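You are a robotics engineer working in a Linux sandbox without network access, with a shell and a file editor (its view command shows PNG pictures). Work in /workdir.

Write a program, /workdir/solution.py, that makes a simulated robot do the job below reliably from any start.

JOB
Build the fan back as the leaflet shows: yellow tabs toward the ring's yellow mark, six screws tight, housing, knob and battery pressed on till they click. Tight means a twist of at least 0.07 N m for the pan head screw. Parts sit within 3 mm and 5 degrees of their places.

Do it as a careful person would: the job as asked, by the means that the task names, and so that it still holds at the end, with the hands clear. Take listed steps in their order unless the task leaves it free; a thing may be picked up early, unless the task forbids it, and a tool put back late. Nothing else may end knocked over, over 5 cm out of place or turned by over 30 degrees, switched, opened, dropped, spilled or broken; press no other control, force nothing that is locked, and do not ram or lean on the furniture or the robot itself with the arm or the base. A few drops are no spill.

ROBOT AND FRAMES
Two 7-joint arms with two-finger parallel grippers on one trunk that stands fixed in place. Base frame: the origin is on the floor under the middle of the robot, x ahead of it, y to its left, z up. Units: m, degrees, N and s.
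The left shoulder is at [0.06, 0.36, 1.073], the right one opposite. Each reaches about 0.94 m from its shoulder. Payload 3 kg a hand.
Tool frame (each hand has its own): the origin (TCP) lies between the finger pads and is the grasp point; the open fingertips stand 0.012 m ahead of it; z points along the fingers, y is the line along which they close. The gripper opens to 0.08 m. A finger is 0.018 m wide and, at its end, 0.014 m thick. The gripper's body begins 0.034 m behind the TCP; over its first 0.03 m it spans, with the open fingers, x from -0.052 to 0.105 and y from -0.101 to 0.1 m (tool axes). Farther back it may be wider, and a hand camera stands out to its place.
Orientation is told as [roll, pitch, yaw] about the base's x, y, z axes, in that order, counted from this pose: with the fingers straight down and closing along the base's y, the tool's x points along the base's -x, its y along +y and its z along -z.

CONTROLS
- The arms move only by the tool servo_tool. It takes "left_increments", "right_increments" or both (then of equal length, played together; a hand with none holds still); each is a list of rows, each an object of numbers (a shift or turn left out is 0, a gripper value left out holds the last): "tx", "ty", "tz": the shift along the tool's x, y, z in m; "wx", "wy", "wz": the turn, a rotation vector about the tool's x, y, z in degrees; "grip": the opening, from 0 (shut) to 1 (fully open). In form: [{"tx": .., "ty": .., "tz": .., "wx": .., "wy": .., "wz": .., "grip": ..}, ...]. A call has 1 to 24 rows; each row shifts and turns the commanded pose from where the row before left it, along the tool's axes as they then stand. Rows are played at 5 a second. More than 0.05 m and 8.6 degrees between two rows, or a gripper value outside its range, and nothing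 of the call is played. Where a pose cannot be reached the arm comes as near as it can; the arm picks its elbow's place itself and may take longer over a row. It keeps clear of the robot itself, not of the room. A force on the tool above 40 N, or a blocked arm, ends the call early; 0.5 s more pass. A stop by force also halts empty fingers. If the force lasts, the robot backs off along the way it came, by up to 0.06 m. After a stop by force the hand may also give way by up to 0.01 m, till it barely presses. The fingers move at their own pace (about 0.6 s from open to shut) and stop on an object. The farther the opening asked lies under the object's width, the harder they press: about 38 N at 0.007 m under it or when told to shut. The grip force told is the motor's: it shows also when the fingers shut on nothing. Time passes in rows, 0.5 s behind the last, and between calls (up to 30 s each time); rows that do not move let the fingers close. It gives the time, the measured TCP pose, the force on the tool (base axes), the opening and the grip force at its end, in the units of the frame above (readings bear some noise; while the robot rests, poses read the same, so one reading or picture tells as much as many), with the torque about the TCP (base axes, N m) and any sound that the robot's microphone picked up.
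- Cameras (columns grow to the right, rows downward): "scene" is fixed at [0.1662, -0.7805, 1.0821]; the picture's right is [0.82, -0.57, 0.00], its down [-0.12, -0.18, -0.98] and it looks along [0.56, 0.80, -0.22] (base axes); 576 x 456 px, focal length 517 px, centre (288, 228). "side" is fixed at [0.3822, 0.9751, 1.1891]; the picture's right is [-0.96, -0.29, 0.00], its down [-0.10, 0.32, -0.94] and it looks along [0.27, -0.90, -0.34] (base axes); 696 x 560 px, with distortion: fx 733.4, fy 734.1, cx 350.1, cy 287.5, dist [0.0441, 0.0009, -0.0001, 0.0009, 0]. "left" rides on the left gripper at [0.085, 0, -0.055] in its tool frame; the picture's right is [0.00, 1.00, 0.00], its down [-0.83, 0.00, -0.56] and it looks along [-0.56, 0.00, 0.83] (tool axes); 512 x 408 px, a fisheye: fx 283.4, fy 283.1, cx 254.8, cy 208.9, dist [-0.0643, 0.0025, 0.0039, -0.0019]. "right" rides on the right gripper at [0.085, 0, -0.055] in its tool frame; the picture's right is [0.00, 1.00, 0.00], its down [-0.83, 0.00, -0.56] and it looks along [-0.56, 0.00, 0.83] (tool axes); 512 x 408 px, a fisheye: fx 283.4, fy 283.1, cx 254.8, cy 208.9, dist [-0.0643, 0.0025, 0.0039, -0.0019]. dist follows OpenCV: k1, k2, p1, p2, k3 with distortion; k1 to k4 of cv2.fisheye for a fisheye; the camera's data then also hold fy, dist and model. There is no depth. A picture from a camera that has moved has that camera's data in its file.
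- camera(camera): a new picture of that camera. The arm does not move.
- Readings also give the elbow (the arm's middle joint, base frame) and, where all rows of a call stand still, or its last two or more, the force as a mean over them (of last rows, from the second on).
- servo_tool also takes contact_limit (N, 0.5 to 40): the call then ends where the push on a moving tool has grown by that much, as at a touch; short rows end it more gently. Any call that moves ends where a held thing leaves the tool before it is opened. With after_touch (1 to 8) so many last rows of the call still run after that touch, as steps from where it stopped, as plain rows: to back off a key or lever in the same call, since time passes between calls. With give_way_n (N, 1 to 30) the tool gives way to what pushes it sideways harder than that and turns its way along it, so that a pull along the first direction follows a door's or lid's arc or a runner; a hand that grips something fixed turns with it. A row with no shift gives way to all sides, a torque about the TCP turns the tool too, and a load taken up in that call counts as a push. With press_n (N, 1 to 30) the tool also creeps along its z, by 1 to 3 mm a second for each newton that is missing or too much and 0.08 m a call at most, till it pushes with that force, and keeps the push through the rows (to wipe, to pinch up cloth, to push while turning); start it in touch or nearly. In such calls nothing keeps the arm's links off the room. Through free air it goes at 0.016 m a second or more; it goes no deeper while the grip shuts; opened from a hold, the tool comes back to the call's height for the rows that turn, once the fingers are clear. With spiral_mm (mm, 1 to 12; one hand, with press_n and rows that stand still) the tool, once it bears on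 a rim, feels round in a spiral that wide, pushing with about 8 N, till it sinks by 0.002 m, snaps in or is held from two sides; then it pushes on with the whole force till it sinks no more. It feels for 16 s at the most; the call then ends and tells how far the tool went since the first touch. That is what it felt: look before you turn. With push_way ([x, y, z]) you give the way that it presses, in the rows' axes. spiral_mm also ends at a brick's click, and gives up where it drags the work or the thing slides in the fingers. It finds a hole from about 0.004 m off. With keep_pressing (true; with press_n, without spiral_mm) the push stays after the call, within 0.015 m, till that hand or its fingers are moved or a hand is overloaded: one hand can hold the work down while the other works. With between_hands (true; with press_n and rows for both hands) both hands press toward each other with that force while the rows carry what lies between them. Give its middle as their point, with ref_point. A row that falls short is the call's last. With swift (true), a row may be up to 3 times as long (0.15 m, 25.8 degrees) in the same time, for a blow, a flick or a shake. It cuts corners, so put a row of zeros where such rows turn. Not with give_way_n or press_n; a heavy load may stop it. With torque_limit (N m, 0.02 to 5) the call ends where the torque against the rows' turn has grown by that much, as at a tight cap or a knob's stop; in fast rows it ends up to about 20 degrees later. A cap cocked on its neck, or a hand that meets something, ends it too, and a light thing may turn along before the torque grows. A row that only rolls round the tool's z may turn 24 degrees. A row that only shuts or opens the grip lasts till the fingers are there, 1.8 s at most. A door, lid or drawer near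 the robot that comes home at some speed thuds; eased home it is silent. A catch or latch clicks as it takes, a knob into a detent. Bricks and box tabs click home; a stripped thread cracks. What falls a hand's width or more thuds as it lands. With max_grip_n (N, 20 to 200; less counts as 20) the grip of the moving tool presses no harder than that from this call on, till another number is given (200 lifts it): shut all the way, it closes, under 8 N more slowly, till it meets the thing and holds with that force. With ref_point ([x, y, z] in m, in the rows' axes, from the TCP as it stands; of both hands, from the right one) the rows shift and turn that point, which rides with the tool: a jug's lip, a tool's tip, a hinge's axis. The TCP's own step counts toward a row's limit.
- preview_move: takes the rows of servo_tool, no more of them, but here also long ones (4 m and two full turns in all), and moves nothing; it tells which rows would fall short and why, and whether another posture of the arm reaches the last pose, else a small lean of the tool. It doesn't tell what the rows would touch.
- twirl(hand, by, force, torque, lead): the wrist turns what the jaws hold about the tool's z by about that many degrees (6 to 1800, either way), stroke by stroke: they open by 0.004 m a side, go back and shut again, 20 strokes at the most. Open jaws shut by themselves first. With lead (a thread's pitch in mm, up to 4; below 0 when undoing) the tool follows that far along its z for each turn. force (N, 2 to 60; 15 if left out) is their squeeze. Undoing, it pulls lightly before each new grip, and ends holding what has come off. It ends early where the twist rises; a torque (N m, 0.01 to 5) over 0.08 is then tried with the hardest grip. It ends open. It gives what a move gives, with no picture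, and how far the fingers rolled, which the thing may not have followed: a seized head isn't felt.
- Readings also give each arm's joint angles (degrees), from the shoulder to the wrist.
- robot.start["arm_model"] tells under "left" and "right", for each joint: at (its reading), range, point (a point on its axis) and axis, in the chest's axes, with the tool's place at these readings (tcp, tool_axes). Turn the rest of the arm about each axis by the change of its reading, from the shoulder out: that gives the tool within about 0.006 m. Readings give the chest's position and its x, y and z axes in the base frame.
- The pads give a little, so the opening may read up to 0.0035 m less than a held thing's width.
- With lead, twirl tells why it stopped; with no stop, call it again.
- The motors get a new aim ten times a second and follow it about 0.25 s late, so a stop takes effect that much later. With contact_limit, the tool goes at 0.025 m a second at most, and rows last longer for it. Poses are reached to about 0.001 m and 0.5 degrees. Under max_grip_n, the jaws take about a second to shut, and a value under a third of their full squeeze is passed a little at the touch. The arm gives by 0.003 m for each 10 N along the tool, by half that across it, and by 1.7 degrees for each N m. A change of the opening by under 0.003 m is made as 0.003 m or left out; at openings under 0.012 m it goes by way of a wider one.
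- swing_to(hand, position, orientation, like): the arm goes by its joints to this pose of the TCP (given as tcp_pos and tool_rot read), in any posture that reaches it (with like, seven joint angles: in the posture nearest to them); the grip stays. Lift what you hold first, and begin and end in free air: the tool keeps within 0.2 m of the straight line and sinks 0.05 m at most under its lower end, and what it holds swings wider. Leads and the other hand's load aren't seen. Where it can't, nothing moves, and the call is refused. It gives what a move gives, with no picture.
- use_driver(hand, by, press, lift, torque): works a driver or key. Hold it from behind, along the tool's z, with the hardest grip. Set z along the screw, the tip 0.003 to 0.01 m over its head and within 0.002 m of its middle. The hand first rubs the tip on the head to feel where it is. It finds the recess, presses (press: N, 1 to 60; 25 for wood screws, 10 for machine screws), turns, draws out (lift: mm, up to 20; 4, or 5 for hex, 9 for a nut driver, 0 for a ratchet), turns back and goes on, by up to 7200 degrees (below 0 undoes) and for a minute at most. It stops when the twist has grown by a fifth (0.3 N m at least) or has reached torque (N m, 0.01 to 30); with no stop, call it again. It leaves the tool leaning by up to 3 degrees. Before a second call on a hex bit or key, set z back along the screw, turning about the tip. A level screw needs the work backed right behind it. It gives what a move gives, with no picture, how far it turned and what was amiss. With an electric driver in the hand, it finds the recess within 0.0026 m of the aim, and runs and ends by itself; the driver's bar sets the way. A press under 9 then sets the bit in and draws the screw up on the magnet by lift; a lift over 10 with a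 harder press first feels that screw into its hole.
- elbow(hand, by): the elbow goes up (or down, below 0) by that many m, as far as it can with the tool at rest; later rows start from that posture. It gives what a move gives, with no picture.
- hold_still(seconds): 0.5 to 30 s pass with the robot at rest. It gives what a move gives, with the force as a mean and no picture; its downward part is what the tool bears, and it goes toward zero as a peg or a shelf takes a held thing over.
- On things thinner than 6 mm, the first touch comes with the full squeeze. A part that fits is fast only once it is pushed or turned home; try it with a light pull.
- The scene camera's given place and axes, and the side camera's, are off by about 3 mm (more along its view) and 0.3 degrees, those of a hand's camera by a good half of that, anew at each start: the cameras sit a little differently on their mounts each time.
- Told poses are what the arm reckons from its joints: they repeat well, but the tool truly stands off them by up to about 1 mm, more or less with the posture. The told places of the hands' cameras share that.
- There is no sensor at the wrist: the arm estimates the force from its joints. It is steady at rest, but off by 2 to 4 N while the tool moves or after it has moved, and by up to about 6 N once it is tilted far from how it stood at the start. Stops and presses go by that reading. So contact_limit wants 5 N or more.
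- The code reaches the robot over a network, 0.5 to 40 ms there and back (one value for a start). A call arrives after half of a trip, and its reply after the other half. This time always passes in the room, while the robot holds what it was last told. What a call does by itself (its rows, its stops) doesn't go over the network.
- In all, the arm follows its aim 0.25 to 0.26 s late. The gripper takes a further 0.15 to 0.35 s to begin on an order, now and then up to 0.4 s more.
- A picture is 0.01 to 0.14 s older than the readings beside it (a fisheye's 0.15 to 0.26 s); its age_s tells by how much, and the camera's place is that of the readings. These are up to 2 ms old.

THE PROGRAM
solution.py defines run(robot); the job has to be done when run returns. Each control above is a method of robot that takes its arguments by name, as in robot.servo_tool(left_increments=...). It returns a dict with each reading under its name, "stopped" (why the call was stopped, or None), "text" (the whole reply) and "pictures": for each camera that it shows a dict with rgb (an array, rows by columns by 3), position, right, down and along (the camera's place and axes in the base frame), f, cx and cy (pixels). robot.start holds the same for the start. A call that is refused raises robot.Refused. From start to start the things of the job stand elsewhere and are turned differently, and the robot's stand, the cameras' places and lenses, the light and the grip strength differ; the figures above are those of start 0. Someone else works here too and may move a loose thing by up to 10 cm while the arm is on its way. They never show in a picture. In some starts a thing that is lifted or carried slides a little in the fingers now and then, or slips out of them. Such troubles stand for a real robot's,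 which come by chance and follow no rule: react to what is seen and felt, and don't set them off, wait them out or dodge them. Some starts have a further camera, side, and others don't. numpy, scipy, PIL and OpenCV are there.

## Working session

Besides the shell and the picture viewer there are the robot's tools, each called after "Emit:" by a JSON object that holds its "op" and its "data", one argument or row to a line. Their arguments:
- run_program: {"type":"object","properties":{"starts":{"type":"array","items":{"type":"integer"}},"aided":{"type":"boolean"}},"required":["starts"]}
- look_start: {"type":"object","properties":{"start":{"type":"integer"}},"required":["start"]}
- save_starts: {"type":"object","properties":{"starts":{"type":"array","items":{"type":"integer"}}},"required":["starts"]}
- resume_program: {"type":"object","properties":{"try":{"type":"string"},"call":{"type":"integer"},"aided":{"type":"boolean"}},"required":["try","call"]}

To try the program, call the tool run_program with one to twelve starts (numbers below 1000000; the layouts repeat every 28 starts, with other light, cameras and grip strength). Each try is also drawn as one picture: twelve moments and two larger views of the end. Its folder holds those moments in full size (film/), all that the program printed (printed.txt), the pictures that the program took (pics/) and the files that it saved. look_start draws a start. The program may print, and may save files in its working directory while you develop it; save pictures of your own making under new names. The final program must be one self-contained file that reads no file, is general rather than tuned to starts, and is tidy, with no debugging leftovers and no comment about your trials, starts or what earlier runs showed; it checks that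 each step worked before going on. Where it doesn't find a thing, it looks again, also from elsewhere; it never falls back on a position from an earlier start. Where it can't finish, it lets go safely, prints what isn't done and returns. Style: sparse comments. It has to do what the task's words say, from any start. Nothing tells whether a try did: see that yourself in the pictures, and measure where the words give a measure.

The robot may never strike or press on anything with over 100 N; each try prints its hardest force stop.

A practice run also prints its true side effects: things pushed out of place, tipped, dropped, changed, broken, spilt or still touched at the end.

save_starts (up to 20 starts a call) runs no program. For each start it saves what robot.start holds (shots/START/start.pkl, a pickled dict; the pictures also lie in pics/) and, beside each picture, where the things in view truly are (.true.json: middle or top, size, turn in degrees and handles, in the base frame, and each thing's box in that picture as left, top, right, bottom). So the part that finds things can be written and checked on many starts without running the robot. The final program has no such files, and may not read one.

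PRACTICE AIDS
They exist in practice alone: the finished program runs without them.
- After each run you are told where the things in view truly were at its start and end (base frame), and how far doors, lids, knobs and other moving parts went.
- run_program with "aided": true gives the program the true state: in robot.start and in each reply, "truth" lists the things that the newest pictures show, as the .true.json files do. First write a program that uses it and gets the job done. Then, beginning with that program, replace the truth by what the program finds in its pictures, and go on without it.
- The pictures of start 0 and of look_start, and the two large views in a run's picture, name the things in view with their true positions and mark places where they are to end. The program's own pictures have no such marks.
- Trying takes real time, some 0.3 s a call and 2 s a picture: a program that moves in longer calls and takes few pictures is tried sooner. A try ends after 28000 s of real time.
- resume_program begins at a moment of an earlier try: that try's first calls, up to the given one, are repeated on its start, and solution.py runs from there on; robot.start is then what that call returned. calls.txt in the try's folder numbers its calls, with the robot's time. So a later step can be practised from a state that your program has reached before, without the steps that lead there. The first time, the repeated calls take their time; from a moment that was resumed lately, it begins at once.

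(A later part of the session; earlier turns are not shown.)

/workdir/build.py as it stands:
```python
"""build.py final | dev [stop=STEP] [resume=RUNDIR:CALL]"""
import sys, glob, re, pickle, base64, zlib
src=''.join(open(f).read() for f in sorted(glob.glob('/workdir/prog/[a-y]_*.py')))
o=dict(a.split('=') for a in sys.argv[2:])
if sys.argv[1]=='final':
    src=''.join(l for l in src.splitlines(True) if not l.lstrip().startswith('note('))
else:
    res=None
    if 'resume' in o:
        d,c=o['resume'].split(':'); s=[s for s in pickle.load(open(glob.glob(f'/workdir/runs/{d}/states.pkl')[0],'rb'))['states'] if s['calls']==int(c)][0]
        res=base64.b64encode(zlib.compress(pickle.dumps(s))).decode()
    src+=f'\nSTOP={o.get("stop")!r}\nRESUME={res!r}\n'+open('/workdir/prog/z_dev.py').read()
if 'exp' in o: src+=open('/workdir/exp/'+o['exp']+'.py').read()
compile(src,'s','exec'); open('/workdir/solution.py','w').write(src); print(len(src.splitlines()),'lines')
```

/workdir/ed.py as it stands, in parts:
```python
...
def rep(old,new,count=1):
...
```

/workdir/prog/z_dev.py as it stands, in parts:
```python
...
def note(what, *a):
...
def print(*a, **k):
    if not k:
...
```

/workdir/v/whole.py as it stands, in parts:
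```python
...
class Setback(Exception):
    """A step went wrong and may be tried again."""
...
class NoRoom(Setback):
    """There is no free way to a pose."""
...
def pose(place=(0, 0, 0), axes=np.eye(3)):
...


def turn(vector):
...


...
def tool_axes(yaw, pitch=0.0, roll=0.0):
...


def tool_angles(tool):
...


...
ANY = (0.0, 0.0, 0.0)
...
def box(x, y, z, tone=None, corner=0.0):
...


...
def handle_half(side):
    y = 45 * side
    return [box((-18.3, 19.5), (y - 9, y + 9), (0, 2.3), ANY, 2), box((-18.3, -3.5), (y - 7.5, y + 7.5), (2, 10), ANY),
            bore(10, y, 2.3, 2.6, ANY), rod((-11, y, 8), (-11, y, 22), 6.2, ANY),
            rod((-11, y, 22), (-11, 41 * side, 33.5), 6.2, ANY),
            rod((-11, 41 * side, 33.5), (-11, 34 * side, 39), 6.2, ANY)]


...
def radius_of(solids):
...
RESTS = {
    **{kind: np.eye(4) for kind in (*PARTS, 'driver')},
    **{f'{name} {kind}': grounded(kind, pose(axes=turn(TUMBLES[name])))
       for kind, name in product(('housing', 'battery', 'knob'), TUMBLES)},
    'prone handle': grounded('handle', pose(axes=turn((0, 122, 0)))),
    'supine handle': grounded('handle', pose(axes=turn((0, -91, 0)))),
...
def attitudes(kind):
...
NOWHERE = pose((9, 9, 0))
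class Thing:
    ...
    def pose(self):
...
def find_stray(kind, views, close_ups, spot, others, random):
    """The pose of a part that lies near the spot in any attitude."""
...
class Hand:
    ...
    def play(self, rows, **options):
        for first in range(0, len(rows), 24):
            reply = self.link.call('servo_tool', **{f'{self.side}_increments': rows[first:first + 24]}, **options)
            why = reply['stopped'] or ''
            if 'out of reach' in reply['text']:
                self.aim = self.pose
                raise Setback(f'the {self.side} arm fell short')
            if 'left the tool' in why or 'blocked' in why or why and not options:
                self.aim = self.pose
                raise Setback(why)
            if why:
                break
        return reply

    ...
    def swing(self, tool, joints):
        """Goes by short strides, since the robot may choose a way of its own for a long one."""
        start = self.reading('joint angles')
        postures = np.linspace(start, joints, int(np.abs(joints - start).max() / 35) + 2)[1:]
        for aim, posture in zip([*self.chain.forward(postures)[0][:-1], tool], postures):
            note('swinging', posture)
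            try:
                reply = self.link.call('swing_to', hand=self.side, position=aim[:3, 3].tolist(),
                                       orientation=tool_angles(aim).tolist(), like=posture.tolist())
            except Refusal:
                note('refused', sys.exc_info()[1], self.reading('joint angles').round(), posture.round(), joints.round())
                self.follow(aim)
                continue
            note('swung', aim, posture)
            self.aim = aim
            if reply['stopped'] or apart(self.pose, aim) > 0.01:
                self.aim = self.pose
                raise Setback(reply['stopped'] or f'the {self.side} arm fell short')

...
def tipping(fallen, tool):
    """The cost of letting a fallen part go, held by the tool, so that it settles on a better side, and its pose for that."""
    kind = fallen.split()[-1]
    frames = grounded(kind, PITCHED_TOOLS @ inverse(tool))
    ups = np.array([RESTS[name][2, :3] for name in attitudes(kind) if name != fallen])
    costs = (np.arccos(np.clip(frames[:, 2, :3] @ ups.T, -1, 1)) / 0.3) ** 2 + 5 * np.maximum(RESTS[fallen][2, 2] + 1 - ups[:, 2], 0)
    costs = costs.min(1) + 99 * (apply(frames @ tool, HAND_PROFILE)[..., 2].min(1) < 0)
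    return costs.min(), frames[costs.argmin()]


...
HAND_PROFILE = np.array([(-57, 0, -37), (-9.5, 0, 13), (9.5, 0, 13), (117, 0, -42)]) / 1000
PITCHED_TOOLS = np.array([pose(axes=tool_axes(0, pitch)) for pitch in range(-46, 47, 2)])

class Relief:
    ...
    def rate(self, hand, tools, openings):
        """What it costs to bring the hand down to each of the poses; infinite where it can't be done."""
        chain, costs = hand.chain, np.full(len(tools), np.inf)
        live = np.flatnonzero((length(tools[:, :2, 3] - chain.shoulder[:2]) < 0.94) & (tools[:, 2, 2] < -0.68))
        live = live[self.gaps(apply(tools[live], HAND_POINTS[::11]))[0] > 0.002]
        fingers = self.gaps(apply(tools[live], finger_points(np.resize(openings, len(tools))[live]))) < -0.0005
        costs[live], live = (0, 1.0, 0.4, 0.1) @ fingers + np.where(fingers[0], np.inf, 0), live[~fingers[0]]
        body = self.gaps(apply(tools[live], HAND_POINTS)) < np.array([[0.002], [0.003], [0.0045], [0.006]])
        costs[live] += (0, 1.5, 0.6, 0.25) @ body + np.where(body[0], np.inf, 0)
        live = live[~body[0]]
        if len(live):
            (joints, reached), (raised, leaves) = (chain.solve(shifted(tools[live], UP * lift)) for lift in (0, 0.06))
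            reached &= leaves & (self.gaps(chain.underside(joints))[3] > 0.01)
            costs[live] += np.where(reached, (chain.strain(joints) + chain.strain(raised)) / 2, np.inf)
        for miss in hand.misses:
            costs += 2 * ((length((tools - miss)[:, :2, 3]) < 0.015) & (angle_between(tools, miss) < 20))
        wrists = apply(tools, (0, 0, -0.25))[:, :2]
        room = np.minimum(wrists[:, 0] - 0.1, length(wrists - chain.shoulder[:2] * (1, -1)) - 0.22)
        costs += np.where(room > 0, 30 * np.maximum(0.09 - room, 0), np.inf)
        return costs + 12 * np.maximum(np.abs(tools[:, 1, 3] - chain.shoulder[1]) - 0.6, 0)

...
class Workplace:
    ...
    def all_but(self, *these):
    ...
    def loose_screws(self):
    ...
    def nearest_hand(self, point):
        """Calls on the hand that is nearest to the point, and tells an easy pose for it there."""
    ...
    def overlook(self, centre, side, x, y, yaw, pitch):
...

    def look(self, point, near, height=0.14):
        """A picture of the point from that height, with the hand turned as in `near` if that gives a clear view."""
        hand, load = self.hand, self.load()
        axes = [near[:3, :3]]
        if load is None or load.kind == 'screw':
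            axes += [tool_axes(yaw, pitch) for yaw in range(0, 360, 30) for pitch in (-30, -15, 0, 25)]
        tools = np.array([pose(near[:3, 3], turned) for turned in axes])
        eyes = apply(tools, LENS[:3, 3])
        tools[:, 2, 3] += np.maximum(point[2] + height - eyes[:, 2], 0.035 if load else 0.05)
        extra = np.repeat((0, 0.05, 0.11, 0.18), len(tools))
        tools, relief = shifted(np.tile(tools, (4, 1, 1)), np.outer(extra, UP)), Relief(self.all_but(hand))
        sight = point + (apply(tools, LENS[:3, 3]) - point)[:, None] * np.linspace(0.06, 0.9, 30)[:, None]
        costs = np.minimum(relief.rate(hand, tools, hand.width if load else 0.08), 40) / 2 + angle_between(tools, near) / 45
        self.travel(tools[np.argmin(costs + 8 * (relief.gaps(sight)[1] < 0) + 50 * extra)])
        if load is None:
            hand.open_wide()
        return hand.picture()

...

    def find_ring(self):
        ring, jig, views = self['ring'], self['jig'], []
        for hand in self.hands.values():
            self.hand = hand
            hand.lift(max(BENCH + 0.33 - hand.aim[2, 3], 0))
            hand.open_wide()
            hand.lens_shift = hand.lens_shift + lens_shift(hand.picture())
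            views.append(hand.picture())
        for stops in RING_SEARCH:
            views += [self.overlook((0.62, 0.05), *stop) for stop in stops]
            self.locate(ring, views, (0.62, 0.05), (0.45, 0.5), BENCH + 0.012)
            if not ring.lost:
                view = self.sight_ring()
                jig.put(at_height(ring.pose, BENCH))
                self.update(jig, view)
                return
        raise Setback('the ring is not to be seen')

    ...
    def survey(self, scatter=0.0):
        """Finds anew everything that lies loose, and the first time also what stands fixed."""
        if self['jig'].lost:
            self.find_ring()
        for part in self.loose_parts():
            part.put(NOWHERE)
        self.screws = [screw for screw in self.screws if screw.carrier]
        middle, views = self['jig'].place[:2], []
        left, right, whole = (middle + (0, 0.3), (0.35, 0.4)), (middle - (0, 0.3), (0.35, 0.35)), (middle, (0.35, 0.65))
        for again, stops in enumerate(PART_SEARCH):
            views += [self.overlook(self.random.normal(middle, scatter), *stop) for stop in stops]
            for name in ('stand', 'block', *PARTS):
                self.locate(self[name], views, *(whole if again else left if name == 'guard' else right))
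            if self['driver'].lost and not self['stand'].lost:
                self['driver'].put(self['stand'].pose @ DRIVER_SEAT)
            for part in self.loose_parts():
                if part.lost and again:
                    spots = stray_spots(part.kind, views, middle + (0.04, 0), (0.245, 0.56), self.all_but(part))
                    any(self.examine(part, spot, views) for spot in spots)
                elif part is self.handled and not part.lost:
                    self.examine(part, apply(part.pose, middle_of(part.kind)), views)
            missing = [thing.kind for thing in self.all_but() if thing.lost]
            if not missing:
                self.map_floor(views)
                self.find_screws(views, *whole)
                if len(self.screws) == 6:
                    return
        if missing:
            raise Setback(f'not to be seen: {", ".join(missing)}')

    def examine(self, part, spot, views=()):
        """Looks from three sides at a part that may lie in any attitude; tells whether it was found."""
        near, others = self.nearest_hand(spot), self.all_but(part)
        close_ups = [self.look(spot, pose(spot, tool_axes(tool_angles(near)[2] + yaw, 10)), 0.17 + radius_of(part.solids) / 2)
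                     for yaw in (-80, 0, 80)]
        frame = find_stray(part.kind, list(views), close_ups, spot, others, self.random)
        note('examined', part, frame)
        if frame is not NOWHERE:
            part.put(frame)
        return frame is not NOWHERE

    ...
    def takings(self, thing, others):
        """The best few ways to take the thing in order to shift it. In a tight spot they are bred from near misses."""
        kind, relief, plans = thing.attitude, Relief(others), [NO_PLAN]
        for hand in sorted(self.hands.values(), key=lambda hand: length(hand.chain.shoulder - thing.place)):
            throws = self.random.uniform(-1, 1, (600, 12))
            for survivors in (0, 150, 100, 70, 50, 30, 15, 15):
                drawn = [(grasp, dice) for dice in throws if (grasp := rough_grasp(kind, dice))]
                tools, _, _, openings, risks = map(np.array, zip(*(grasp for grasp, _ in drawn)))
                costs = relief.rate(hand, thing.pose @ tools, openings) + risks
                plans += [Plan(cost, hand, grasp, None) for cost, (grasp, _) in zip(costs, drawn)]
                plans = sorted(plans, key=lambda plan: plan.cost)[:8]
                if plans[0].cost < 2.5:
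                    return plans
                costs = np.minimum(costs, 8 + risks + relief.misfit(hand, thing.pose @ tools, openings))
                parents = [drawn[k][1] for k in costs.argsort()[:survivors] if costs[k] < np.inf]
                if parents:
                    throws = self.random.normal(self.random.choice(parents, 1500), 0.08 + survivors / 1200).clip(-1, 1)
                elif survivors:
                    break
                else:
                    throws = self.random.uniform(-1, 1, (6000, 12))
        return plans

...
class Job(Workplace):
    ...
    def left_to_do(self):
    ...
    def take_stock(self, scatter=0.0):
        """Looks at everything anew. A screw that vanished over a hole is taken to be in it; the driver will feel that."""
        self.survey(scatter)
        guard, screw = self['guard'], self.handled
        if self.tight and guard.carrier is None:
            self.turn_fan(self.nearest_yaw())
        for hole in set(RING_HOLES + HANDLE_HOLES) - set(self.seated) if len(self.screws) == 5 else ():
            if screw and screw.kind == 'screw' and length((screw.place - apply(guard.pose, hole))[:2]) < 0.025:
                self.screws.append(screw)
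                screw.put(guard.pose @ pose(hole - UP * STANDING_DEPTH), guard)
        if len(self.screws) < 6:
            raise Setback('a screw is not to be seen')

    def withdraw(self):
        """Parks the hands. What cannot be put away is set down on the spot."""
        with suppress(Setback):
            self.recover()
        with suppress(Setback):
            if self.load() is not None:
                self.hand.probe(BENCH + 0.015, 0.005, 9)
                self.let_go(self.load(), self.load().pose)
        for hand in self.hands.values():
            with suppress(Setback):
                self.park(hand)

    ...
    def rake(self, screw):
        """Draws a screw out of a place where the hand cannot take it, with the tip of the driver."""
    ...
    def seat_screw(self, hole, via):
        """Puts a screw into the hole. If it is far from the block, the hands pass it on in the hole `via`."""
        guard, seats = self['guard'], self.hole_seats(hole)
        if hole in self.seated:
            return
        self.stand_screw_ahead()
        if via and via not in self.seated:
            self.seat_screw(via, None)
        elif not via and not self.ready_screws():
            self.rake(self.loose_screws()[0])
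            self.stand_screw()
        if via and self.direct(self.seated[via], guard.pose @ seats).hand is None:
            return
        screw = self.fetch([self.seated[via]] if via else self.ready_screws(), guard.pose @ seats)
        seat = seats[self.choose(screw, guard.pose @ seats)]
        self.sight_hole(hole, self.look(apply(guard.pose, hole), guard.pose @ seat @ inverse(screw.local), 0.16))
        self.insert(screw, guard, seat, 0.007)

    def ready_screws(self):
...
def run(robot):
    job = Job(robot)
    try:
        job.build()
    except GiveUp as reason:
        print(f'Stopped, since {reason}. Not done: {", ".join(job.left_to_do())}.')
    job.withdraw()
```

```bash
cd /workdir && cp -r prog keep/prog_043 && cat ed.py && cat lg lgs && python3 - <<'E'
from ed import *
rep("box((-18.3, -3.5), (y - 7.5, y + 7.5), (2, 10), ANY)", "box((-18.3, -2.5), (y - 8, y + 8), (2, 10), ANY)")
rep("    ups = np.array([RESTS[name][2, :3] for name in attitudes(kind) if name != fallen])\n",
    "    ups = np.array([RESTS[name][2, :3] @ turn((0, 12 * (name == 'handle'), 0)) for name in attitudes(kind) if name != fallen])\n")
rep("for pitch in range(-46, 47, 2)])", "for pitch in range(-46, 57, 2)])")
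rep("(tools[:, 2, 2] < -0.68))", "(tools[:, 2, 2] < -0.55))")
rep("""        if len(self.screws) < 6:
            raise Setback('a screw is not to be seen')

    def withdraw""", """
    def withdraw""")
rep("""        elif not via and not self.ready_screws():
            self.rake(""", """        elif not via and not self.ready_screws():
            if not self.loose_screws():
                raise Setback('a screw is not to be seen')
            self.rake(""")
rep("""                raise Setback(f'the {self.side} arm fell short')
            if 'left""", """                raise NoRoom(f'the {self.side} arm fell short')
            if 'left""")
rep("""                raise Setback(reply['stopped'] or f'the {self.side} arm fell short')""",
    """                raise Setback(reply['stopped']) if reply['stopped'] else NoRoom(f'the {self.side} arm fell short')""")
rep("""    def look(self, point, near, height=0.14):""", """    def tour(self, centre, stops, scatter=0.0):
        for stop in stops:
            with suppress(NoRoom):
                yield self.overlook(self.random.normal(centre, scatter), *stop)

    def look(self, point, near, height=0.14):""")
rep("views += [self.overlook((0.62, 0.05), *stop) for stop in stops]", "views += self.tour((0.62, 0.05), stops, scatter)")
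rep("views += [self.overlook(self.random.normal(middle, scatter), *stop) for stop in stops]", "views += self.tour(middle, stops, scatter)")
rep("    def find_ring(self):", "    def find_ring(self, scatter):")
rep("            self.find_ring()", "            self.find_ring(scatter)")
rep("""        near, others = self.nearest_hand(spot), self.all_but(part)
        close_ups = [self.look(spot, pose(spot, tool_axes(tool_angles(near)[2] + yaw, 10)), 0.17 + radius_of(part.solids) / 2)
                     for yaw in (-80, 0, 80)]
        frame = find_stray(part.kind, list(views), close_ups, spot, others, self.random)
""", """        bearing, close_ups = tool_angles(self.nearest_hand(spot))[2], []
        for yaw in (-80, 0, 80):
            with suppress(NoRoom):
                close_ups.append(self.look(spot, pose(spot, tool_axes(bearing + yaw, 10)), 0.17 + radius_of(part.solids) / 2))
        frame = find_stray(part.kind, list(views), close_ups, spot, self.all_but(part), self.random) if close_ups else NOWHERE
""")
rep("""                tools, _, _, openings, risks = map(np.array""", """                if not drawn:
                    break
                tools, _, _, openings, risks = map(np.array""")
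E
grep -n "0.68" prog/*.py; cat t48.py | head -30
```

```text
import glob
def rep(old,new,count=1):
    hits=[f for f in glob.glob('/workdir/prog/*.py') if old in open(f).read()]
    assert len(hits)==1,(hits,old[:80]); s=open(hits[0]).read(); assert count==0 or s.count(old)==count,(s.count(old),old[:80])
    open(hits[0],'w').write(s.replace(old,new))
def fn(head,new):
    """replace the def/class that starts with `head` (incl. indent)"""
    hits=[f for f in glob.glob('/workdir/prog/[a-y]*.py') if '\n'+head in open(f).read()]
    assert len(hits)==1,(hits,head); L=open(hits[0]).read().split('\n')
    i=[k for k,l in enumerate(L) if l.startswith(head)]; assert len(i)==1,head; i=i[0]; ind=len(head)-len(head.lstrip()); j=i+1
    while j<len(L) and (not L[j].strip() or len(L[j])-len(L[j].lstrip())>ind): j+=1
    e=j
    while not L[e-1].strip(): e-=1
    L[i:(e if new else j)]=new.strip('\n').split('\n') if new else []
    open(hits[0],'w').write('\n'.join(L).rstrip('\n')+'\n')
#!/bin/bash
# lg RUN [fromcall [tocall]]
awk -v a=${2:-0} -v b=${3:-99999} '$1>=a && $1<=b' /workdir/runs/$1/log.txt | grep -v "  find \|  spots\|  screws \|it sank and bears" | sed -E "s/\(the readings are from after the stop\)//; s/; the commanded pose is now the measured one//; s/yaw -?0.0 //; s/tilt 0 ?//; s/\['tiperr//; s/'\]//; s/^([0-9]+) [0-9]+ +/\1 /; s/\.0?([], ])/\1/g; s/, / /g; s/ +/ /g; s/-0([] ])/0\1/g; s/\[ /[/g; s/([[ -])0\./\1./g" | cut -c1-170
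#!/bin/bash
# one line per step
./lg "$@" | awk '{n=$1; $1=""; if ($2=="STEP") printf "\n%s%s", n, $0; else printf " |%s", $0}' | sed 's/ STEP//; s/  */ /g' | cut -c1-${W:-1100}; echo
prog/f_job.py:256:        if thing.kind == 'screw' or tool[2, 2] > -0.68:
from lib import *
rng=np.random.default_rng(0)
for k in HOLDS:
    t=time.time(); G=[g for d in rng.uniform(-1,1,(3000,12)) if (g:=rough_grasp(k,d))]; G.sort(key=lambda g:g.cost); s=''
    if G and k not in PARTS and 'screw' not in k:
        c,f=tipping(k,G[0].after); kind=k.split()[-1]; a=attitude(kind,f); s='%s lean %.0f pick %.0f place %.0f'%(a,np.degrees(np.arccos(min(1,RESTS[a][2,:3]@f[2,:3]))),tool_angles(RESTS[k]@G[0].before)[1],tool_angles(f@G[0].after)[1])
    print(k,len(G),[round(float(g.cost),1) for g in G[:3]],s,'%.0fs'%(time.time()-t))
```

```bash
cd /workdir && export OMP_NUM_THREADS=1 OPENBLAS_NUM_THREADS=1 && python3 - <<'E'
from ed import *
rep("""    except GiveUp as reason:
        print(f'Stopped, since {reason}. Not done: {", ".join(job.left_to_do())}.')
""", """    except Exception as reason:
        note('error', traceback.format_exc()[-900:])
        print(f'Stopped: {reason}. Not done: {", ".join(job.left_to_do())}.')
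""")
E
python3 t48.py | grep -v screw; python3 build.py dev
```

```text
guard 3000 [0.0, 0.0, 0.0]  0s
handle 2785 [0.3, 0.6, 0.6]  0s
housing 1059 [0.2, 0.2, 0.2]  0s
knob 2198 [0.1, 0.1, 0.1]  0s
battery 2969 [0.1, 0.1, 0.1]  0s
prone handle 2986 [0.7, 0.7, 1.1] handle lean 20 pick -46 place 56 1s
supine handle 1399 [2.6, 2.8, 2.9] handle lean 3 pick -38 place 50 1s
inverted housing 2100 [0.0, 0.0, 0.1] prone housing lean 1 pick -35 place 54 1s
left housing 1275 [5.0, 5.0, 5.1] supine housing lean 0 pick 44 place -46 1s
right housing 1268 [5.0, 5.1, 5.1] supine housing lean 1 pick -45 place 46 1s
prone housing 493 [0.2, 0.2, 0.3] housing lean 5 pick -39 place 46 0s
supine housing 1272 [0.2, 0.2, 0.2] housing lean 1 pick -45 place 44 1s
inverted knob 1919 [0.4, 0.4, 0.5] prone knob lean 7 pick -45 place 38 1s
left knob 2778 [0.3, 0.3, 0.4] knob lean 6 pick -38 place 46 1s
right knob 2797 [0.1, 0.1, 0.3] knob lean 0 pick -46 place 44 1s
prone knob 2857 [0.2, 0.2, 0.2] knob lean 5 pick -39 place 46 1s
supine knob 2799 [0.2, 0.3, 0.3] knob lean 4 pick -40 place 46 1s
inverted battery 2599 [0.0, 0.0, 0.0] prone battery lean 1 pick -45 place 44 1s
left battery 2245 [0.0, 0.1, 0.1] battery lean 1 pick -41 place 48 1s
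right battery 2240 [0.1, 0.1, 0.1] battery lean 0 pick -40 place 50 1s
prone battery 1612 [0.0, 0.1, 0.1] battery lean 1 pick -41 place 48 1s
supine battery 1609 [0.0, 0.1, 0.1] battery lean 0 pick -38 place 52 1s
2276 lines
```

Emit:
{"op": "run_program", "data": {
  "starts": [171,172,175,176,178,179,181,188,190,193,194,195],
  "aided": true
}}

```text
start 171: the program ran to its end; ended at 1743 s after 1301 calls; force stops 0; side effects: none; picture: runs/044_start171/film.png
truly, at the start (base frame, m): domed wire guard middle [0.728, 0.337, 0.787], turned 124.0 degrees; short carry handle middle [0.914, -0.194, 0.773], turned -102.0 degrees; pan head screw middle [0.568, -0.013, 0.754], turned -5.0 degrees; pan head screw middle [0.618, -0.322, 0.754], turned -131.0 degrees; pan head screw middle [0.62, -0.4, 0.754], turned -151.0 degrees; pan head screw middle [0.77, -0.46, 0.753], turned 110.0 degrees; pan head screw middle [0.709, -0.332, 0.754], turned 62.0 degrees; pan head screw middle [0.557, -0.242, 0.754], turned 12.0 degrees; control housing middle [0.775, -0.345, 0.766], turned -80.0 degrees; ribbed speed knob middle [0.628, -0.181, 0.758], turned -46.0 degrees; small battery middle [0.633, -0.25, 0.772], turned -87.0 degrees; rim ring middle [0.755, 0.0, 0.778], turned -90.0 degrees; electric cross screwdriver middle [0.879, -0.333, 0.909], turned -90.0 degrees; cross screwdriver middle [0.88, -0.416, 0.851], turned -90.0 degrees; way bar (green end pushed in: it drives in; red: o middle [0.874, -0.333, 0.858], slid to 0.005 (shut -0.005, open 0.005)
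truly, at the end (base frame, m): domed wire guard middle [0.756, 0.0, 0.822], turned -90.0 degrees; short carry handle middle [0.757, 0.081, 0.878], turned -90.0 degrees; pan head screw middle [0.848, 0.092, 0.788], turned 10.0 degrees; pan head screw middle [0.664, 0.092, 0.788], turned -105.0 degrees; pan head screw middle [0.848, -0.092, 0.788], turned 34.0 degrees; pan head screw middle [0.71, 0.07, 0.853], turned -179.0 degrees; pan head screw middle [0.664, -0.092, 0.788], turned -100.0 degrees; pan head screw middle [0.802, 0.07, 0.853], turned -93.0 degrees; control housing middle [0.756, -0.013, 0.86], turned -90.0 degrees; ribbed speed knob middle [0.756, 0.024, 0.876], turned -29.0 degrees; small battery middle [0.756, -0.034, 0.889], turned -89.0 degrees
truly, parts that move: way bar (green end pushed in: it drives in; red: o slides from -5 (shut) to 5 (open) mm: 5 at the start, 5 to 5 on the way, 5 at the end; electric cross screwdriver shaft turns from 0 (shut) to 360 (open) degrees: -0 at the start, -15227.9 to -0 on the way, -15227.9 at the end
mount: stopped (right hand): the held thing left the tool; the commanded pose is now the measured one
mount: the hand met something on its way down

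start 172: the program ran to its end; ended at 1769 s after 1303 calls; force stops 0; side effects: none; picture: runs/044_start172/film.png
truly, at the start (base frame, m): domed wire guard middle [0.804, 0.403, 0.787], turned -17.0 degrees; short carry handle middle [0.899, -0.116, 0.773], turned 41.0 degrees; pan head screw middle [0.642, -0.148, 0.753], turned -179.0 degrees; pan head screw middle [0.692, -0.151, 0.754], turned -155.0 degrees; pan head screw middle [0.789, -0.385, 0.753], turned 131.0 degrees; pan head screw middle [0.71, -0.292, 0.753], turned 81.0 degrees; pan head screw middle [0.656, -0.068, 0.753], turned 173.0 degrees; pan head screw middle [0.829, -0.411, 0.754], turned -89.0 degrees; control housing middle [0.812, -0.283, 0.766], turned -85.0 degrees; ribbed speed knob middle [0.635, -0.288, 0.758], turned -5.0 degrees; small battery middle [0.699, -0.224, 0.772], turned -21.0 degrees; electric cross screwdriver middle [0.929, -0.233, 0.909], turned -90.0 degrees; cross screwdriver middle [0.93, -0.316, 0.851], turned -90.0 degrees; way bar (green end pushed in: it drives in; red: o middle [0.924, -0.233, 0.858], slid to 0.005 (shut -0.005, open 0.005); electric cross screwdriver shaft middle [0.93, -0.233, 0.805], turned to -0.0 degrees (shut 0.0, open 360.0); rim ring middle [0.805, 0.1, 0.778], turned -90.0 degrees
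truly, at the end (base frame, m): domed wire guard middle [0.807, 0.1, 0.822], turned -90.0 degrees; short carry handle middle [0.808, 0.182, 0.878], turned -90.0 degrees; pan head screw middle [0.898, 0.009, 0.788], turned 23.0 degrees; pan head screw middle [0.898, 0.192, 0.788], turned 37.0 degrees; pan head screw middle [0.853, 0.17, 0.853], turned 164.0 degrees; pan head screw middle [0.761, 0.17, 0.853], turned 65.0 degrees; pan head screw middle [0.714, 0.192, 0.788], turned 159.0 degrees; control housing middle [0.807, 0.087, 0.86], turned -89.0 degrees; ribbed speed knob middle [0.807, 0.124, 0.876], turned -176.0 degrees; small battery middle [0.807, 0.066, 0.889], turned -90.0 degrees
truly, parts that move: way bar (green end pushed in: it drives in; red: o slides from -5 (shut) to 5 (open) mm: 5 at the start, 5 to 5 on the way, 5 at the end; electric cross screwdriver shaft turns from 0 (shut) to 360 (open) degrees: -0 at the start, -15106.2 to -0 on the way, -15106.2 at the end

start 175: the program ran to its end; ended at 1928 s after 1366 calls; force stops 0; side effects: none; picture: runs/044_start175/film.png
truly, at the start (base frame, m): domed wire guard middle [0.781, 0.436, 0.787], turned 113.0 degrees; short carry handle middle [0.905, -0.11, 0.773], turned -105.0 degrees; pan head screw middle [0.606, -0.133, 0.754], turned -161.0 degrees; pan head screw middle [0.657, -0.244, 0.754], turned 77.0 degrees; pan head screw middle [0.651, -0.192, 0.754], turned -147.0 degrees; pan head screw middle [0.697, -0.13, 0.754], turned -110.0 degrees; pan head screw middle [0.614, 0.032, 0.753], turned -158.0 degrees; pan head screw middle [0.828, -0.314, 0.754], turned -95.0 degrees; control housing middle [0.737, -0.242, 0.766], turned 178.0 degrees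; ribbed speed knob middle [0.642, -0.092, 0.758], turned 35.0 degrees; small battery middle [0.734, -0.343, 0.772], turned -119.0 degrees; rim ring middle [0.805, 0.1, 0.778], turned -90.0 degrees; electric cross screwdriver middle [0.929, -0.233, 0.909], turned -90.0 degrees
truly, at the end (base frame, m): domed wire guard middle [0.808, 0.1, 0.822], turned -90.0 degrees; short carry handle middle [0.808, 0.181, 0.878], turned -90.0 degrees; pan head screw middle [0.715, 0.192, 0.788], turned -65.0 degrees; pan head screw middle [0.762, 0.17, 0.853], turned 77.0 degrees; pan head screw middle [0.715, 0.008, 0.788], turned -129.0 degrees; pan head screw middle [0.899, 0.192, 0.788], turned 37.0 degrees; pan head screw middle [0.854, 0.17, 0.853], turned -180.0 degrees; control housing middle [0.808, 0.087, 0.86], turned -91.0 degrees; ribbed speed knob middle [0.808, 0.124, 0.876], turned -82.0 degrees; small battery middle [0.808, 0.066, 0.889], turned -91.0 degrees
truly, parts that move: way bar (green end pushed in: it drives in; red: o slides from -5 (shut) to 5 (open) mm: 5 at the start, 5 to 5 on the way, 5 at the end; electric cross screwdriver shaft turns from 0 (shut) to 360 (open) degrees: -0 at the start, -15231.4 to -0 on the way, -15231.4 at the end

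start 176: the program ran to its end; ended at 2528 s after 1838 calls; force stops 0; side effects: none; picture: runs/044_start176/film.png
truly, at the start (base frame, m): domed wire guard middle [0.468, 0.426, 0.787], turned 30.0 degrees; short carry handle middle [0.537, -0.15, 0.773], turned -95.0 degrees; pan head screw middle [0.335, -0.185, 0.754], turned 144.0 degrees; pan head screw middle [0.33, -0.309, 0.754], turned 111.0 degrees; pan head screw middle [0.355, -0.242, 0.754], turned -63.0 degrees; pan head screw middle [0.305, -0.347, 0.754], turned -70.0 degrees; pan head screw middle [0.639, -0.206, 0.754], turned -153.0 degrees; pan head screw middle [0.305, -0.418, 0.754], turned 75.0 degrees; control housing middle [0.474, -0.326, 0.766], turned -83.0 degrees; ribbed speed knob middle [0.273, -0.146, 0.758], turned 27.0 degrees; small battery middle [0.389, -0.326, 0.772], turned -90.0 degrees; electric cross screwdriver middle [0.579, -0.283, 0.909], turned -90.0 degrees; cross screwdriver middle [0.58, -0.366, 0.851], turned -90.0 degrees; way bar (green end pushed in: it drives in; red: o middle [0.574, -0.283, 0.858], slid to 0.005 (shut -0.005, open 0.005); electric cross screwdriver shaft middle [0.58, -0.283, 0.805], turned to -0.0 degrees (shut 0.0, open 360.0); rim ring middle [0.455, 0.05, 0.778], turned -90.0 degrees
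truly, at the end (base frame, m): domed wire guard middle [0.454, 0.051, 0.822], turned -90.0 degrees; short carry handle middle [0.455, 0.131, 0.878], turned -90.0 degrees; pan head screw middle [0.546, 0.142, 0.788], turned -54.0 degrees; pan head screw middle [0.362, -0.041, 0.788], turned -67.0 degrees; pan head screw middle [0.408, 0.121, 0.853], turned 46.0 degrees; pan head screw middle [0.546, -0.041, 0.788], turned -140.0 degrees; pan head screw middle [0.362, 0.142, 0.788], turned -90.0 degrees; pan head screw middle [0.5, 0.121, 0.853], turned 7.0 degrees; control housing middle [0.454, 0.038, 0.86], turned -91.0 degrees; ribbed speed knob middle [0.454, 0.075, 0.876], turned -67.0 degrees; small battery middle [0.453, 0.017, 0.889], turned -91.0 degrees; cross screwdriver middle [0.58, -0.366, 0.851], turned -90.0 degrees
truly, parts that move: way bar (green end pushed in: it drives in; red: o slides from -5 (shut) to 5 (open) mm: 5 at the start, 5 to 5 on the way, 5 at the end; electric cross screwdriver shaft turns from 0 (shut) to 360 (open) degrees: -0 at the start, -15217.3 to -0 on the way, -15217.3 at the end
stand_screw_ahead: stopped (right hand): the held thing left the tool; the commanded pose is now the measured one
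stand_screw_ahead: stopped in row 5 (left hand): the held thing left the tool; the commanded pose is now the measured one
stand_screw_ahead: there is no way for the right arm
stand_screw_ahead: the screw is not where it should be
stand_screw_ahead: stopped in row 11 (right hand): the held thing left the tool; the commanded pose is now the measured one
seat_screw: stopped in row 2 (left hand): the held thing left the tool; the commanded pose is now the measured one
seat_screw: stopped in row 5 (right hand): the held thing left the tool; the commanded pose is now the measured one

start 178: the program ran to its end; ended at 2663 s after 1870 calls; force stops 0; side effects: none; picture: runs/044_start178/film.png
truly, at the start (base frame, m): domed wire guard middle [0.838, 0.415, 0.787], turned -93.0 degrees; short carry handle middle [0.868, -0.133, 0.773], turned 149.0 degrees; pan head screw middle [0.629, -0.147, 0.754], turned -7.0 degrees; pan head screw middle [0.644, -0.097, 0.754], turned 90.0 degrees; pan head screw middle [0.645, -0.216, 0.753], turned -158.0 degrees; pan head screw middle [0.835, -0.232, 0.754], turned -154.0 degrees; pan head screw middle [0.692, -0.21, 0.754], turned -131.0 degrees; pan head screw middle [0.713, -0.271, 0.754], turned -170.0 degrees; control housing middle [0.796, -0.36, 0.766], turned 167.0 degrees; ribbed speed knob middle [0.756, -0.267, 0.758], turned -104.0 degrees; small battery middle [0.696, -0.144, 0.772], turned -94.0 degrees; rim ring middle [0.805, 0.1, 0.778], turned -90.0 degrees
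truly, at the end (base frame, m): domed wire guard middle [0.808, 0.099, 0.822], turned -90.0 degrees; short carry handle middle [0.808, 0.18, 0.878], turned -90.0 degrees; pan head screw middle [0.715, 0.191, 0.788], turned -106.0 degrees; pan head screw middle [0.899, 0.007, 0.788], turned 69.0 degrees; pan head screw middle [0.715, 0.007, 0.788], turned -3.0 degrees; pan head screw middle [0.762, 0.169, 0.853], turned 37.0 degrees; pan head screw middle [0.854, 0.169, 0.853], turned 129.0 degrees; control housing middle [0.808, 0.086, 0.86], turned -90.0 degrees; ribbed speed knob middle [0.808, 0.123, 0.876], turned 47.0 degrees; small battery middle [0.808, 0.065, 0.889], turned -90.0 degrees
truly, parts that move: way bar (green end pushed in: it drives in; red: o slides from -5 (shut) to 5 (open) mm: 5 at the start, 5 to 5 on the way, 5 at the end; electric cross screwdriver shaft turns from 0 (shut) to 360 (open) degrees: -0 at the start, -16130.7 to -0 on the way, -16130.7 at the end
stand_screw_ahead: stopped (right hand): the held thing left the tool; the commanded pose is now the measured one
tighten: the screw is not tight
seat_screw: stopped in row 2 (right hand): the held thing left the tool; the commanded pose is now the measured one
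seat_screw: stopped in row 1 (right hand): the held thing left the tool; the commanded pose is now the measured one
mount: stopped (right hand): the held thing left the tool; the commanded pose is now the measured one

start 179: the program ran to its end; ended at 1551 s after 1151 calls; force stops 0; side effects: none; picture: runs/044_start179/film.png
truly, at the start (base frame, m): domed wire guard middle [0.689, 0.539, 0.787], turned -43.0 degrees; short carry handle middle [0.765, -0.076, 0.773], turned -93.0 degrees; pan head screw middle [0.756, -0.022, 0.753], turned -42.0 degrees; pan head screw middle [0.465, -0.039, 0.754], turned 10.0 degrees; pan head screw middle [0.558, -0.13, 0.754], turned -160.0 degrees; pan head screw middle [0.55, -0.092, 0.754], turned 9.0 degrees; pan head screw middle [0.662, -0.16, 0.754], turned 174.0 degrees; pan head screw middle [0.607, -0.191, 0.754], turned 80.0 degrees; control housing middle [0.692, -0.251, 0.766], turned -98.0 degrees; ribbed speed knob middle [0.69, -0.354, 0.758], turned -128.0 degrees; small battery middle [0.514, -0.209, 0.772], turned -24.0 degrees; cross screwdriver middle [0.78, -0.266, 0.851], turned -90.0 degrees; electric cross screwdriver middle [0.779, -0.183, 0.909], turned -90.0 degrees; way bar (green end pushed in: it drives in; red: o middle [0.774, -0.183, 0.858], slid to 0.005 (shut -0.005, open 0.005); rim ring middle [0.655, 0.15, 0.778], turned -90.0 degrees; electric cross screwdriver shaft middle [0.78, -0.183, 0.805], turned to -0.0 degrees (shut 0.0, open 360.0)
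truly, at the end (base frame, m): domed wire guard middle [0.656, 0.149, 0.822], turned -90.0 degrees; short carry handle middle [0.656, 0.23, 0.878], turned -90.0 degrees; pan head screw middle [0.702, 0.219, 0.853], turned 100.0 degrees; pan head screw middle [0.747, 0.058, 0.788], turned 46.0 degrees; pan head screw middle [0.564, 0.058, 0.788], turned 54.0 degrees; pan head screw middle [0.61, 0.219, 0.853], turned 139.0 degrees; pan head screw middle [0.563, 0.241, 0.788], turned -133.0 degrees; control housing middle [0.656, 0.136, 0.86], turned -91.0 degrees; ribbed speed knob middle [0.656, 0.173, 0.876], turned -105.0 degrees; small battery middle [0.655, 0.115, 0.889], turned -91.0 degrees
truly, parts that move: way bar (green end pushed in: it drives in; red: o slides from -5 (shut) to 5 (open) mm: 5 at the start, 5 to 5 on the way, 5 at the end; electric cross screwdriver shaft turns from 0 (shut) to 360 (open) degrees: -0 at the start, -15270.2 to -0 on the way, -15270.2 at the end
stand_screw_ahead: the grasp on the screw failed

start 181: the program ran to its end; ended at 2090 s after 1512 calls; force stops 0; side effects: none; picture: runs/044_start181/film.png
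truly, at the start (base frame, m): domed wire guard middle [0.799, 0.456, 0.787], turned -74.0 degrees; short carry handle middle [0.892, -0.088, 0.773], turned 78.0 degrees; pan head screw middle [0.605, -0.087, 0.754], turned 9.0 degrees; pan head screw middle [0.584, -0.173, 0.754], turned -95.0 degrees; pan head screw middle [0.643, -0.113, 0.754], turned -123.0 degrees; pan head screw middle [0.586, -0.254, 0.754], turned 122.0 degrees; control housing middle [0.771, -0.273, 0.766], turned -95.0 degrees; ribbed speed knob middle [0.671, -0.208, 0.758], turned -102.0 degrees; small battery middle [0.647, -0.405, 0.772], turned 100.0 degrees; electric cross screwdriver middle [0.879, -0.233, 0.909], turned -90.0 degrees; cross screwdriver middle [0.88, -0.316, 0.851], turned -90.0 degrees; way bar (green end pushed in: it drives in; red: o middle [0.874, -0.233, 0.858], slid to 0.005 (shut -0.005, open 0.005); rim ring middle [0.755, 0.1, 0.778], turned -90.0 degrees; electric cross screwdriver shaft middle [0.88, -0.233, 0.805], turned to -0.0 degrees (shut 0.0, open 360.0)
truly, at the end (base frame, m): domed wire guard middle [0.756, 0.1, 0.822], turned -90.0 degrees; short carry handle middle [0.757, 0.181, 0.878], turned -90.0 degrees; pan head screw middle [0.848, 0.009, 0.788], turned 146.0 degrees; pan head screw middle [0.802, 0.17, 0.853], turned -91.0 degrees; pan head screw middle [0.664, 0.009, 0.788], turned 168.0 degrees; pan head screw middle [0.664, 0.192, 0.788], turned -151.0 degrees; pan head screw middle [0.71, 0.17, 0.853], turned 110.0 degrees; control housing middle [0.756, 0.087, 0.86], turned -91.0 degrees; ribbed speed knob middle [0.757, 0.124, 0.876], turned -48.0 degrees; small battery middle [0.756, 0.066, 0.889], turned -91.0 degrees
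truly, parts that move: way bar (green end pushed in: it drives in; red: o slides from -5 (shut) to 5 (open) mm: 5 at the start, 5 to 5 on the way, 5 at the end; electric cross screwdriver shaft turns from 0 (shut) to 360 (open) degrees: -0 at the start, -15132.4 to -0 on the way, -15132.4 at the end
stand_screw_ahead: stopped in row 11 (left hand): the held thing left the tool; the commanded pose is now the measured one
stand_screw_ahead: stopped in row 17 (right hand): the held thing left the tool; the commanded pose is now the measured one
seat_screw: the screw went down beside its hole

start 188: the program ran to its end; ended at 1847 s after 1259 calls; force stops 0; side effects: none; picture: runs/044_start188/film.png
truly, at the start (base frame, m): domed wire guard middle [0.656, 0.285, 0.787], turned -129.0 degrees; short carry handle middle [0.737, -0.293, 0.773], turned -86.0 degrees; pan head screw middle [0.472, -0.428, 0.754], turned 122.0 degrees; pan head screw middle [0.804, -0.244, 0.754], turned 179.0 degrees; pan head screw middle [0.481, -0.254, 0.753], turned -63.0 degrees; pan head screw middle [0.498, -0.289, 0.754], turned 61.0 degrees; pan head screw middle [0.46, -0.197, 0.753], turned 123.0 degrees; pan head screw middle [0.829, -0.298, 0.754], turned 168.0 degrees; control housing middle [0.646, -0.512, 0.766], turned 63.0 degrees; ribbed speed knob middle [0.554, -0.271, 0.758], turned 95.0 degrees; small battery middle [0.541, -0.403, 0.772], turned 131.0 degrees; rim ring middle [0.655, -0.05, 0.778], turned -90.0 degrees
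truly, at the end (base frame, m): domed wire guard middle [0.657, -0.05, 0.822], turned -90.0 degrees; short carry handle middle [0.659, 0.031, 0.878], turned -90.0 degrees; pan head screw middle [0.749, -0.143, 0.788], turned -121.0 degrees; pan head screw middle [0.749, 0.041, 0.788], turned 129.0 degrees; pan head screw middle [0.565, 0.041, 0.788], turned 31.0 degrees; pan head screw middle [0.565, -0.143, 0.788], turned -53.0 degrees; pan head screw middle [0.703, 0.019, 0.853], turned 72.0 degrees; control housing middle [0.657, -0.063, 0.86], turned -90.0 degrees; ribbed speed knob middle [0.657, -0.026, 0.876], turned 157.0 degrees; small battery middle [0.657, -0.084, 0.889], turned -91.0 degrees
truly, parts that move: way bar (green end pushed in: it drives in; red: o slides from -5 (shut) to 5 (open) mm: 5 at the start, 5 to 5 on the way, 5 at the end; electric cross screwdriver shaft turns from 0 (shut) to 360 (open) degrees: -0 at the start, -15293.9 to -0 on the way, -15293.9 at the end
seat_screw: the screw went down beside its hole

start 190: the program ran to its end; ended at 1302 s after 1034 calls; force stops 1, the hardest at 40 N; side effects: none; picture: runs/044_start190/film.png
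truly, at the start (base frame, m): domed wire guard middle [0.663, 0.342, 0.787], turned 61.0 degrees; short carry handle middle [0.81, -0.198, 0.773], turned -89.0 degrees; pan head screw middle [0.531, -0.227, 0.754], turned -140.0 degrees; pan head screw middle [0.598, -0.266, 0.753], turned 136.0 degrees; pan head screw middle [0.531, -0.42, 0.754], turned -50.0 degrees; pan head screw middle [0.751, -0.265, 0.754], turned -9.0 degrees; pan head screw middle [0.581, -0.433, 0.753], turned -149.0 degrees; pan head screw middle [0.656, -0.163, 0.759], turned -31.0 degrees; control housing middle [0.739, -0.387, 0.766], turned -105.0 degrees; ribbed speed knob middle [0.558, -0.355, 0.758], turned 77.0 degrees; small battery middle [0.644, -0.368, 0.772], turned -175.0 degrees; rim ring middle [0.705, 0.0, 0.778], turned -90.0 degrees; electric cross screwdriver middle [0.829, -0.333, 0.909], turned -90.0 degrees; cross screwdriver middle [0.83, -0.416, 0.851], turned -90.0 degrees; way bar (green end pushed in: it drives in; red: o middle [0.824, -0.333, 0.858], slid to 0.005 (shut -0.005, open 0.005); electric cross screwdriver shaft middle [0.83, -0.333, 0.805], turned to -0.0 degrees (shut 0.0, open 360.0)
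truly, at the end (base frame, m): domed wire guard middle [0.864, -0.13, 0.819], turned 76.0 degrees; short carry handle middle [0.826, -0.178, 0.773], turned -94.0 degrees; pan head screw middle [0.69, -0.205, 0.771], turned -163.0 degrees; pan head screw middle [0.931, -0.24, 0.783], turned 32.0 degrees; pan head screw middle [0.795, -0.018, 0.79], turned 116.0 degrees; control housing middle [0.738, -0.388, 0.766], turned -104.0 degrees; ribbed speed knob middle [0.558, -0.355, 0.758], turned 77.0 degrees; small battery middle [0.644, -0.368, 0.772], turned -175.0 degrees; cross screwdriver middle [0.83, -0.416, 0.851], turned -90.0 degrees; electric cross screwdriver middle [1.009, -0.285, 0.771], turned 17.0 degrees; rim ring middle [0.862, -0.129, 0.775], turned 76.0 degrees; way bar (green end pushed in: it drives in; red: o middle [1.059, -0.272, 0.771], slid to -0.005 (shut -0.005, open 0.005); electric cross screwdriver shaft middle [1.112, -0.269, 0.771], turned to -3818.8 degrees (shut 0.0, open 360.0); leaflet middle [1.104, -0.022, 0.883], turned -90.0 degrees
truly, parts that move: way bar (green end pushed in: it drives in; red: o slides from -5 (shut) to 5 (open) mm: 5 at the start, -5 to 5 on the way, -5 at the end; electric cross screwdriver shaft turns from 0 (shut) to 360 (open) degrees: -0 at the start, -3818.8 to -0 on the way, -3818.8 at the end
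tighten: a screw hole is not to be seen
tighten: the driver does not go into its place
tighten: the driver does not go into its place
tighten: the grasp on the driver failed
tighten: the grasp on the driver failed
tighten: the grasp on the driver failed

start 193: the program ran to its end; ended at 1770 s after 1324 calls; force stops 0; side effects: none; picture: runs/044_start193/film.png
truly, at the start (base frame, m): domed wire guard middle [0.754, 0.38, 0.787], turned -27.0 degrees; short carry handle middle [0.648, -0.366, 0.773], turned -125.0 degrees; pan head screw middle [0.83, -0.256, 0.753], turned 9.0 degrees; pan head screw middle [0.642, -0.453, 0.754], turned -34.0 degrees; pan head screw middle [0.626, -0.24, 0.753], turned -161.0 degrees; pan head screw middle [0.758, -0.397, 0.754], turned 16.0 degrees; pan head screw middle [0.779, -0.432, 0.754], turned -37.0 degrees; pan head screw middle [0.739, -0.453, 0.753], turned -141.0 degrees; control housing middle [0.783, -0.326, 0.766], turned 170.0 degrees; ribbed speed knob middle [0.832, -0.201, 0.758], turned -102.0 degrees; small battery middle [0.9, -0.226, 0.772], turned 162.0 degrees; rim ring middle [0.755, 0.0, 0.778], turned -90.0 degrees; electric cross screwdriver middle [0.879, -0.333, 0.909], turned -90.0 degrees; way bar (green end pushed in: it drives in; red: o middle [0.874, -0.333, 0.858], slid to 0.005 (shut -0.005, open 0.005); cross screwdriver middle [0.88, -0.416, 0.851], turned -90.0 degrees
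truly, at the end (base frame, m): domed wire guard middle [0.757, -0.001, 0.822], turned -90.0 degrees; short carry handle middle [0.758, 0.08, 0.878], turned -90.0 degrees; pan head screw middle [0.711, 0.069, 0.853], turned -8.0 degrees; pan head screw middle [0.665, 0.091, 0.788], turned -156.0 degrees; pan head screw middle [0.665, -0.093, 0.788], turned -143.0 degrees; pan head screw middle [0.803, 0.069, 0.853], turned -81.0 degrees; pan head screw middle [0.849, -0.093, 0.788], turned -18.0 degrees; control housing middle [0.757, -0.014, 0.86], turned -90.0 degrees; ribbed speed knob middle [0.758, 0.023, 0.876], turned 47.0 degrees; small battery middle [0.757, -0.035, 0.889], turned -90.0 degrees
truly, parts that move: way bar (green end pushed in: it drives in; red: o slides from -5 (shut) to 5 (open) mm: 5 at the start, 5 to 5 on the way, 5 at the end; electric cross screwdriver shaft turns from 0 (shut) to 360 (open) degrees: -0 at the start, -15095.9 to -0 on the way, -15095.9 at the end
seat_screw: the screw went down beside its hole

start 194: the program ran to its end; ended at 1962 s after 1451 calls; force stops 0; side effects: none; picture: runs/044_start194/film.png
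truly, at the start (base frame, m): domed wire guard middle [0.642, 0.505, 0.787], turned -92.0 degrees; short carry handle middle [0.753, -0.121, 0.773], turned 103.0 degrees; pan head screw middle [0.59, -0.311, 0.754], turned -58.0 degrees; pan head screw middle [0.556, -0.126, 0.754], turned 97.0 degrees; pan head screw middle [0.522, -0.153, 0.754], turned 147.0 degrees; pan head screw middle [0.631, -0.334, 0.753], turned 114.0 degrees; pan head screw middle [0.457, -0.062, 0.754], turned -51.0 degrees; pan head screw middle [0.485, -0.113, 0.754], turned 7.0 degrees; control housing middle [0.694, -0.248, 0.766], turned -89.0 degrees; ribbed speed knob middle [0.599, -0.259, 0.758], turned 26.0 degrees; small battery middle [0.501, -0.25, 0.772], turned -88.0 degrees; electric cross screwdriver middle [0.779, -0.233, 0.909], turned -90.0 degrees; cross screwdriver middle [0.78, -0.316, 0.851], turned -90.0 degrees; way bar (green end pushed in: it drives in; red: o middle [0.774, -0.233, 0.858], slid to 0.005 (shut -0.005, open 0.005); rim ring middle [0.655, 0.1, 0.778], turned -90.0 degrees; electric cross screwdriver shaft middle [0.78, -0.233, 0.805], turned to -0.0 degrees (shut 0.0, open 360.0)
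truly, at the end (base frame, m): domed wire guard middle [0.654, 0.1, 0.822], turned -90.0 degrees; short carry handle middle [0.655, 0.18, 0.878], turned -90.0 degrees; pan head screw middle [0.746, 0.008, 0.788], turned 92.0 degrees; pan head screw middle [0.608, 0.17, 0.853], turned 65.0 degrees; pan head screw middle [0.7, 0.17, 0.853], turned -16.0 degrees; pan head screw middle [0.562, 0.192, 0.788], turned 151.0 degrees; pan head screw middle [0.562, 0.008, 0.788], turned 61.0 degrees; control housing middle [0.654, 0.087, 0.86], turned -90.0 degrees; ribbed speed knob middle [0.654, 0.124, 0.876], turned 130.0 degrees; small battery middle [0.655, 0.066, 0.889], turned -90.0 degrees
truly, parts that move: way bar (green end pushed in: it drives in; red: o slides from -5 (shut) to 5 (open) mm: 5 at the start, 5 to 5 on the way, 5 at the end; electric cross screwdriver shaft turns from 0 (shut) to 360 (open) degrees: -0 at the start, -15074.2 to -0 on the way, -15074.2 at the end
stand_screw_ahead: stopped in row 8 (right hand): the held thing left the tool; the commanded pose is now the measured one
stand_screw_ahead: stopped (right hand): the held thing left the tool; the commanded pose is now the measured one
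stand_screw_ahead: the grasp on the screw failed
seat_screw: the screw went down beside its hole
mount: stopped in row 5 (right hand): the held thing left the tool; the commanded pose is now the measured one
mount: stopped in row 5 (right hand): the held thing left the tool; the commanded pose is now the measured one

start 195: the program ran to its end; ended at 1771 s after 1314 calls; force stops 0; side effects: none; picture: runs/044_start195/film.png
truly, at the start (base frame, m): domed wire guard middle [0.846, 0.448, 0.787], turned -72.0 degrees; short carry handle middle [0.636, -0.197, 0.773], turned 0.0 degrees; pan head screw middle [0.586, -0.143, 0.754], turned -101.0 degrees; pan head screw middle [0.565, -0.252, 0.753], turned -151.0 degrees; pan head screw middle [0.704, -0.268, 0.754], turned -26.0 degrees; pan head screw middle [0.804, -0.342, 0.754], turned -125.0 degrees; control housing middle [0.742, -0.434, 0.766], turned 95.0 degrees; ribbed speed knob middle [0.887, -0.172, 0.758], turned 111.0 degrees; small battery middle [0.601, -0.335, 0.772], turned -79.0 degrees; rim ring middle [0.755, 0.05, 0.778], turned -90.0 degrees; electric cross screwdriver middle [0.879, -0.283, 0.909], turned -90.0 degrees; cross screwdriver middle [0.88, -0.366, 0.851], turned -90.0 degrees; way bar (green end pushed in: it drives in; red: o middle [0.874, -0.283, 0.858], slid to 0.005 (shut -0.005, open 0.005)
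truly, at the end (base frame, m): domed wire guard middle [0.757, 0.05, 0.822], turned -90.0 degrees; short carry handle middle [0.758, 0.131, 0.878], turned -90.0 degrees; pan head screw middle [0.711, 0.12, 0.853], turned 65.0 degrees; pan head screw middle [0.665, -0.042, 0.788], turned -61.0 degrees; pan head screw middle [0.849, 0.142, 0.788], turned 72.0 degrees; pan head screw middle [0.803, 0.12, 0.853], turned 48.0 degrees; pan head screw middle [0.665, 0.141, 0.788], turned -32.0 degrees; control housing middle [0.757, 0.037, 0.86], turned -91.0 degrees; ribbed speed knob middle [0.757, 0.074, 0.876], turned -108.0 degrees; small battery middle [0.757, 0.016, 0.889], turned -91.0 degrees
truly, parts that move: way bar (green end pushed in: it drives in; red: o slides from -5 (shut) to 5 (open) mm: 5 at the start, 5 to 5 on the way, 5 at the end; electric cross screwdriver shaft turns from 0 (shut) to 360 (open) degrees: -0 at the start, -15100.1 to -0 on the way, -15100.1 at the end
```

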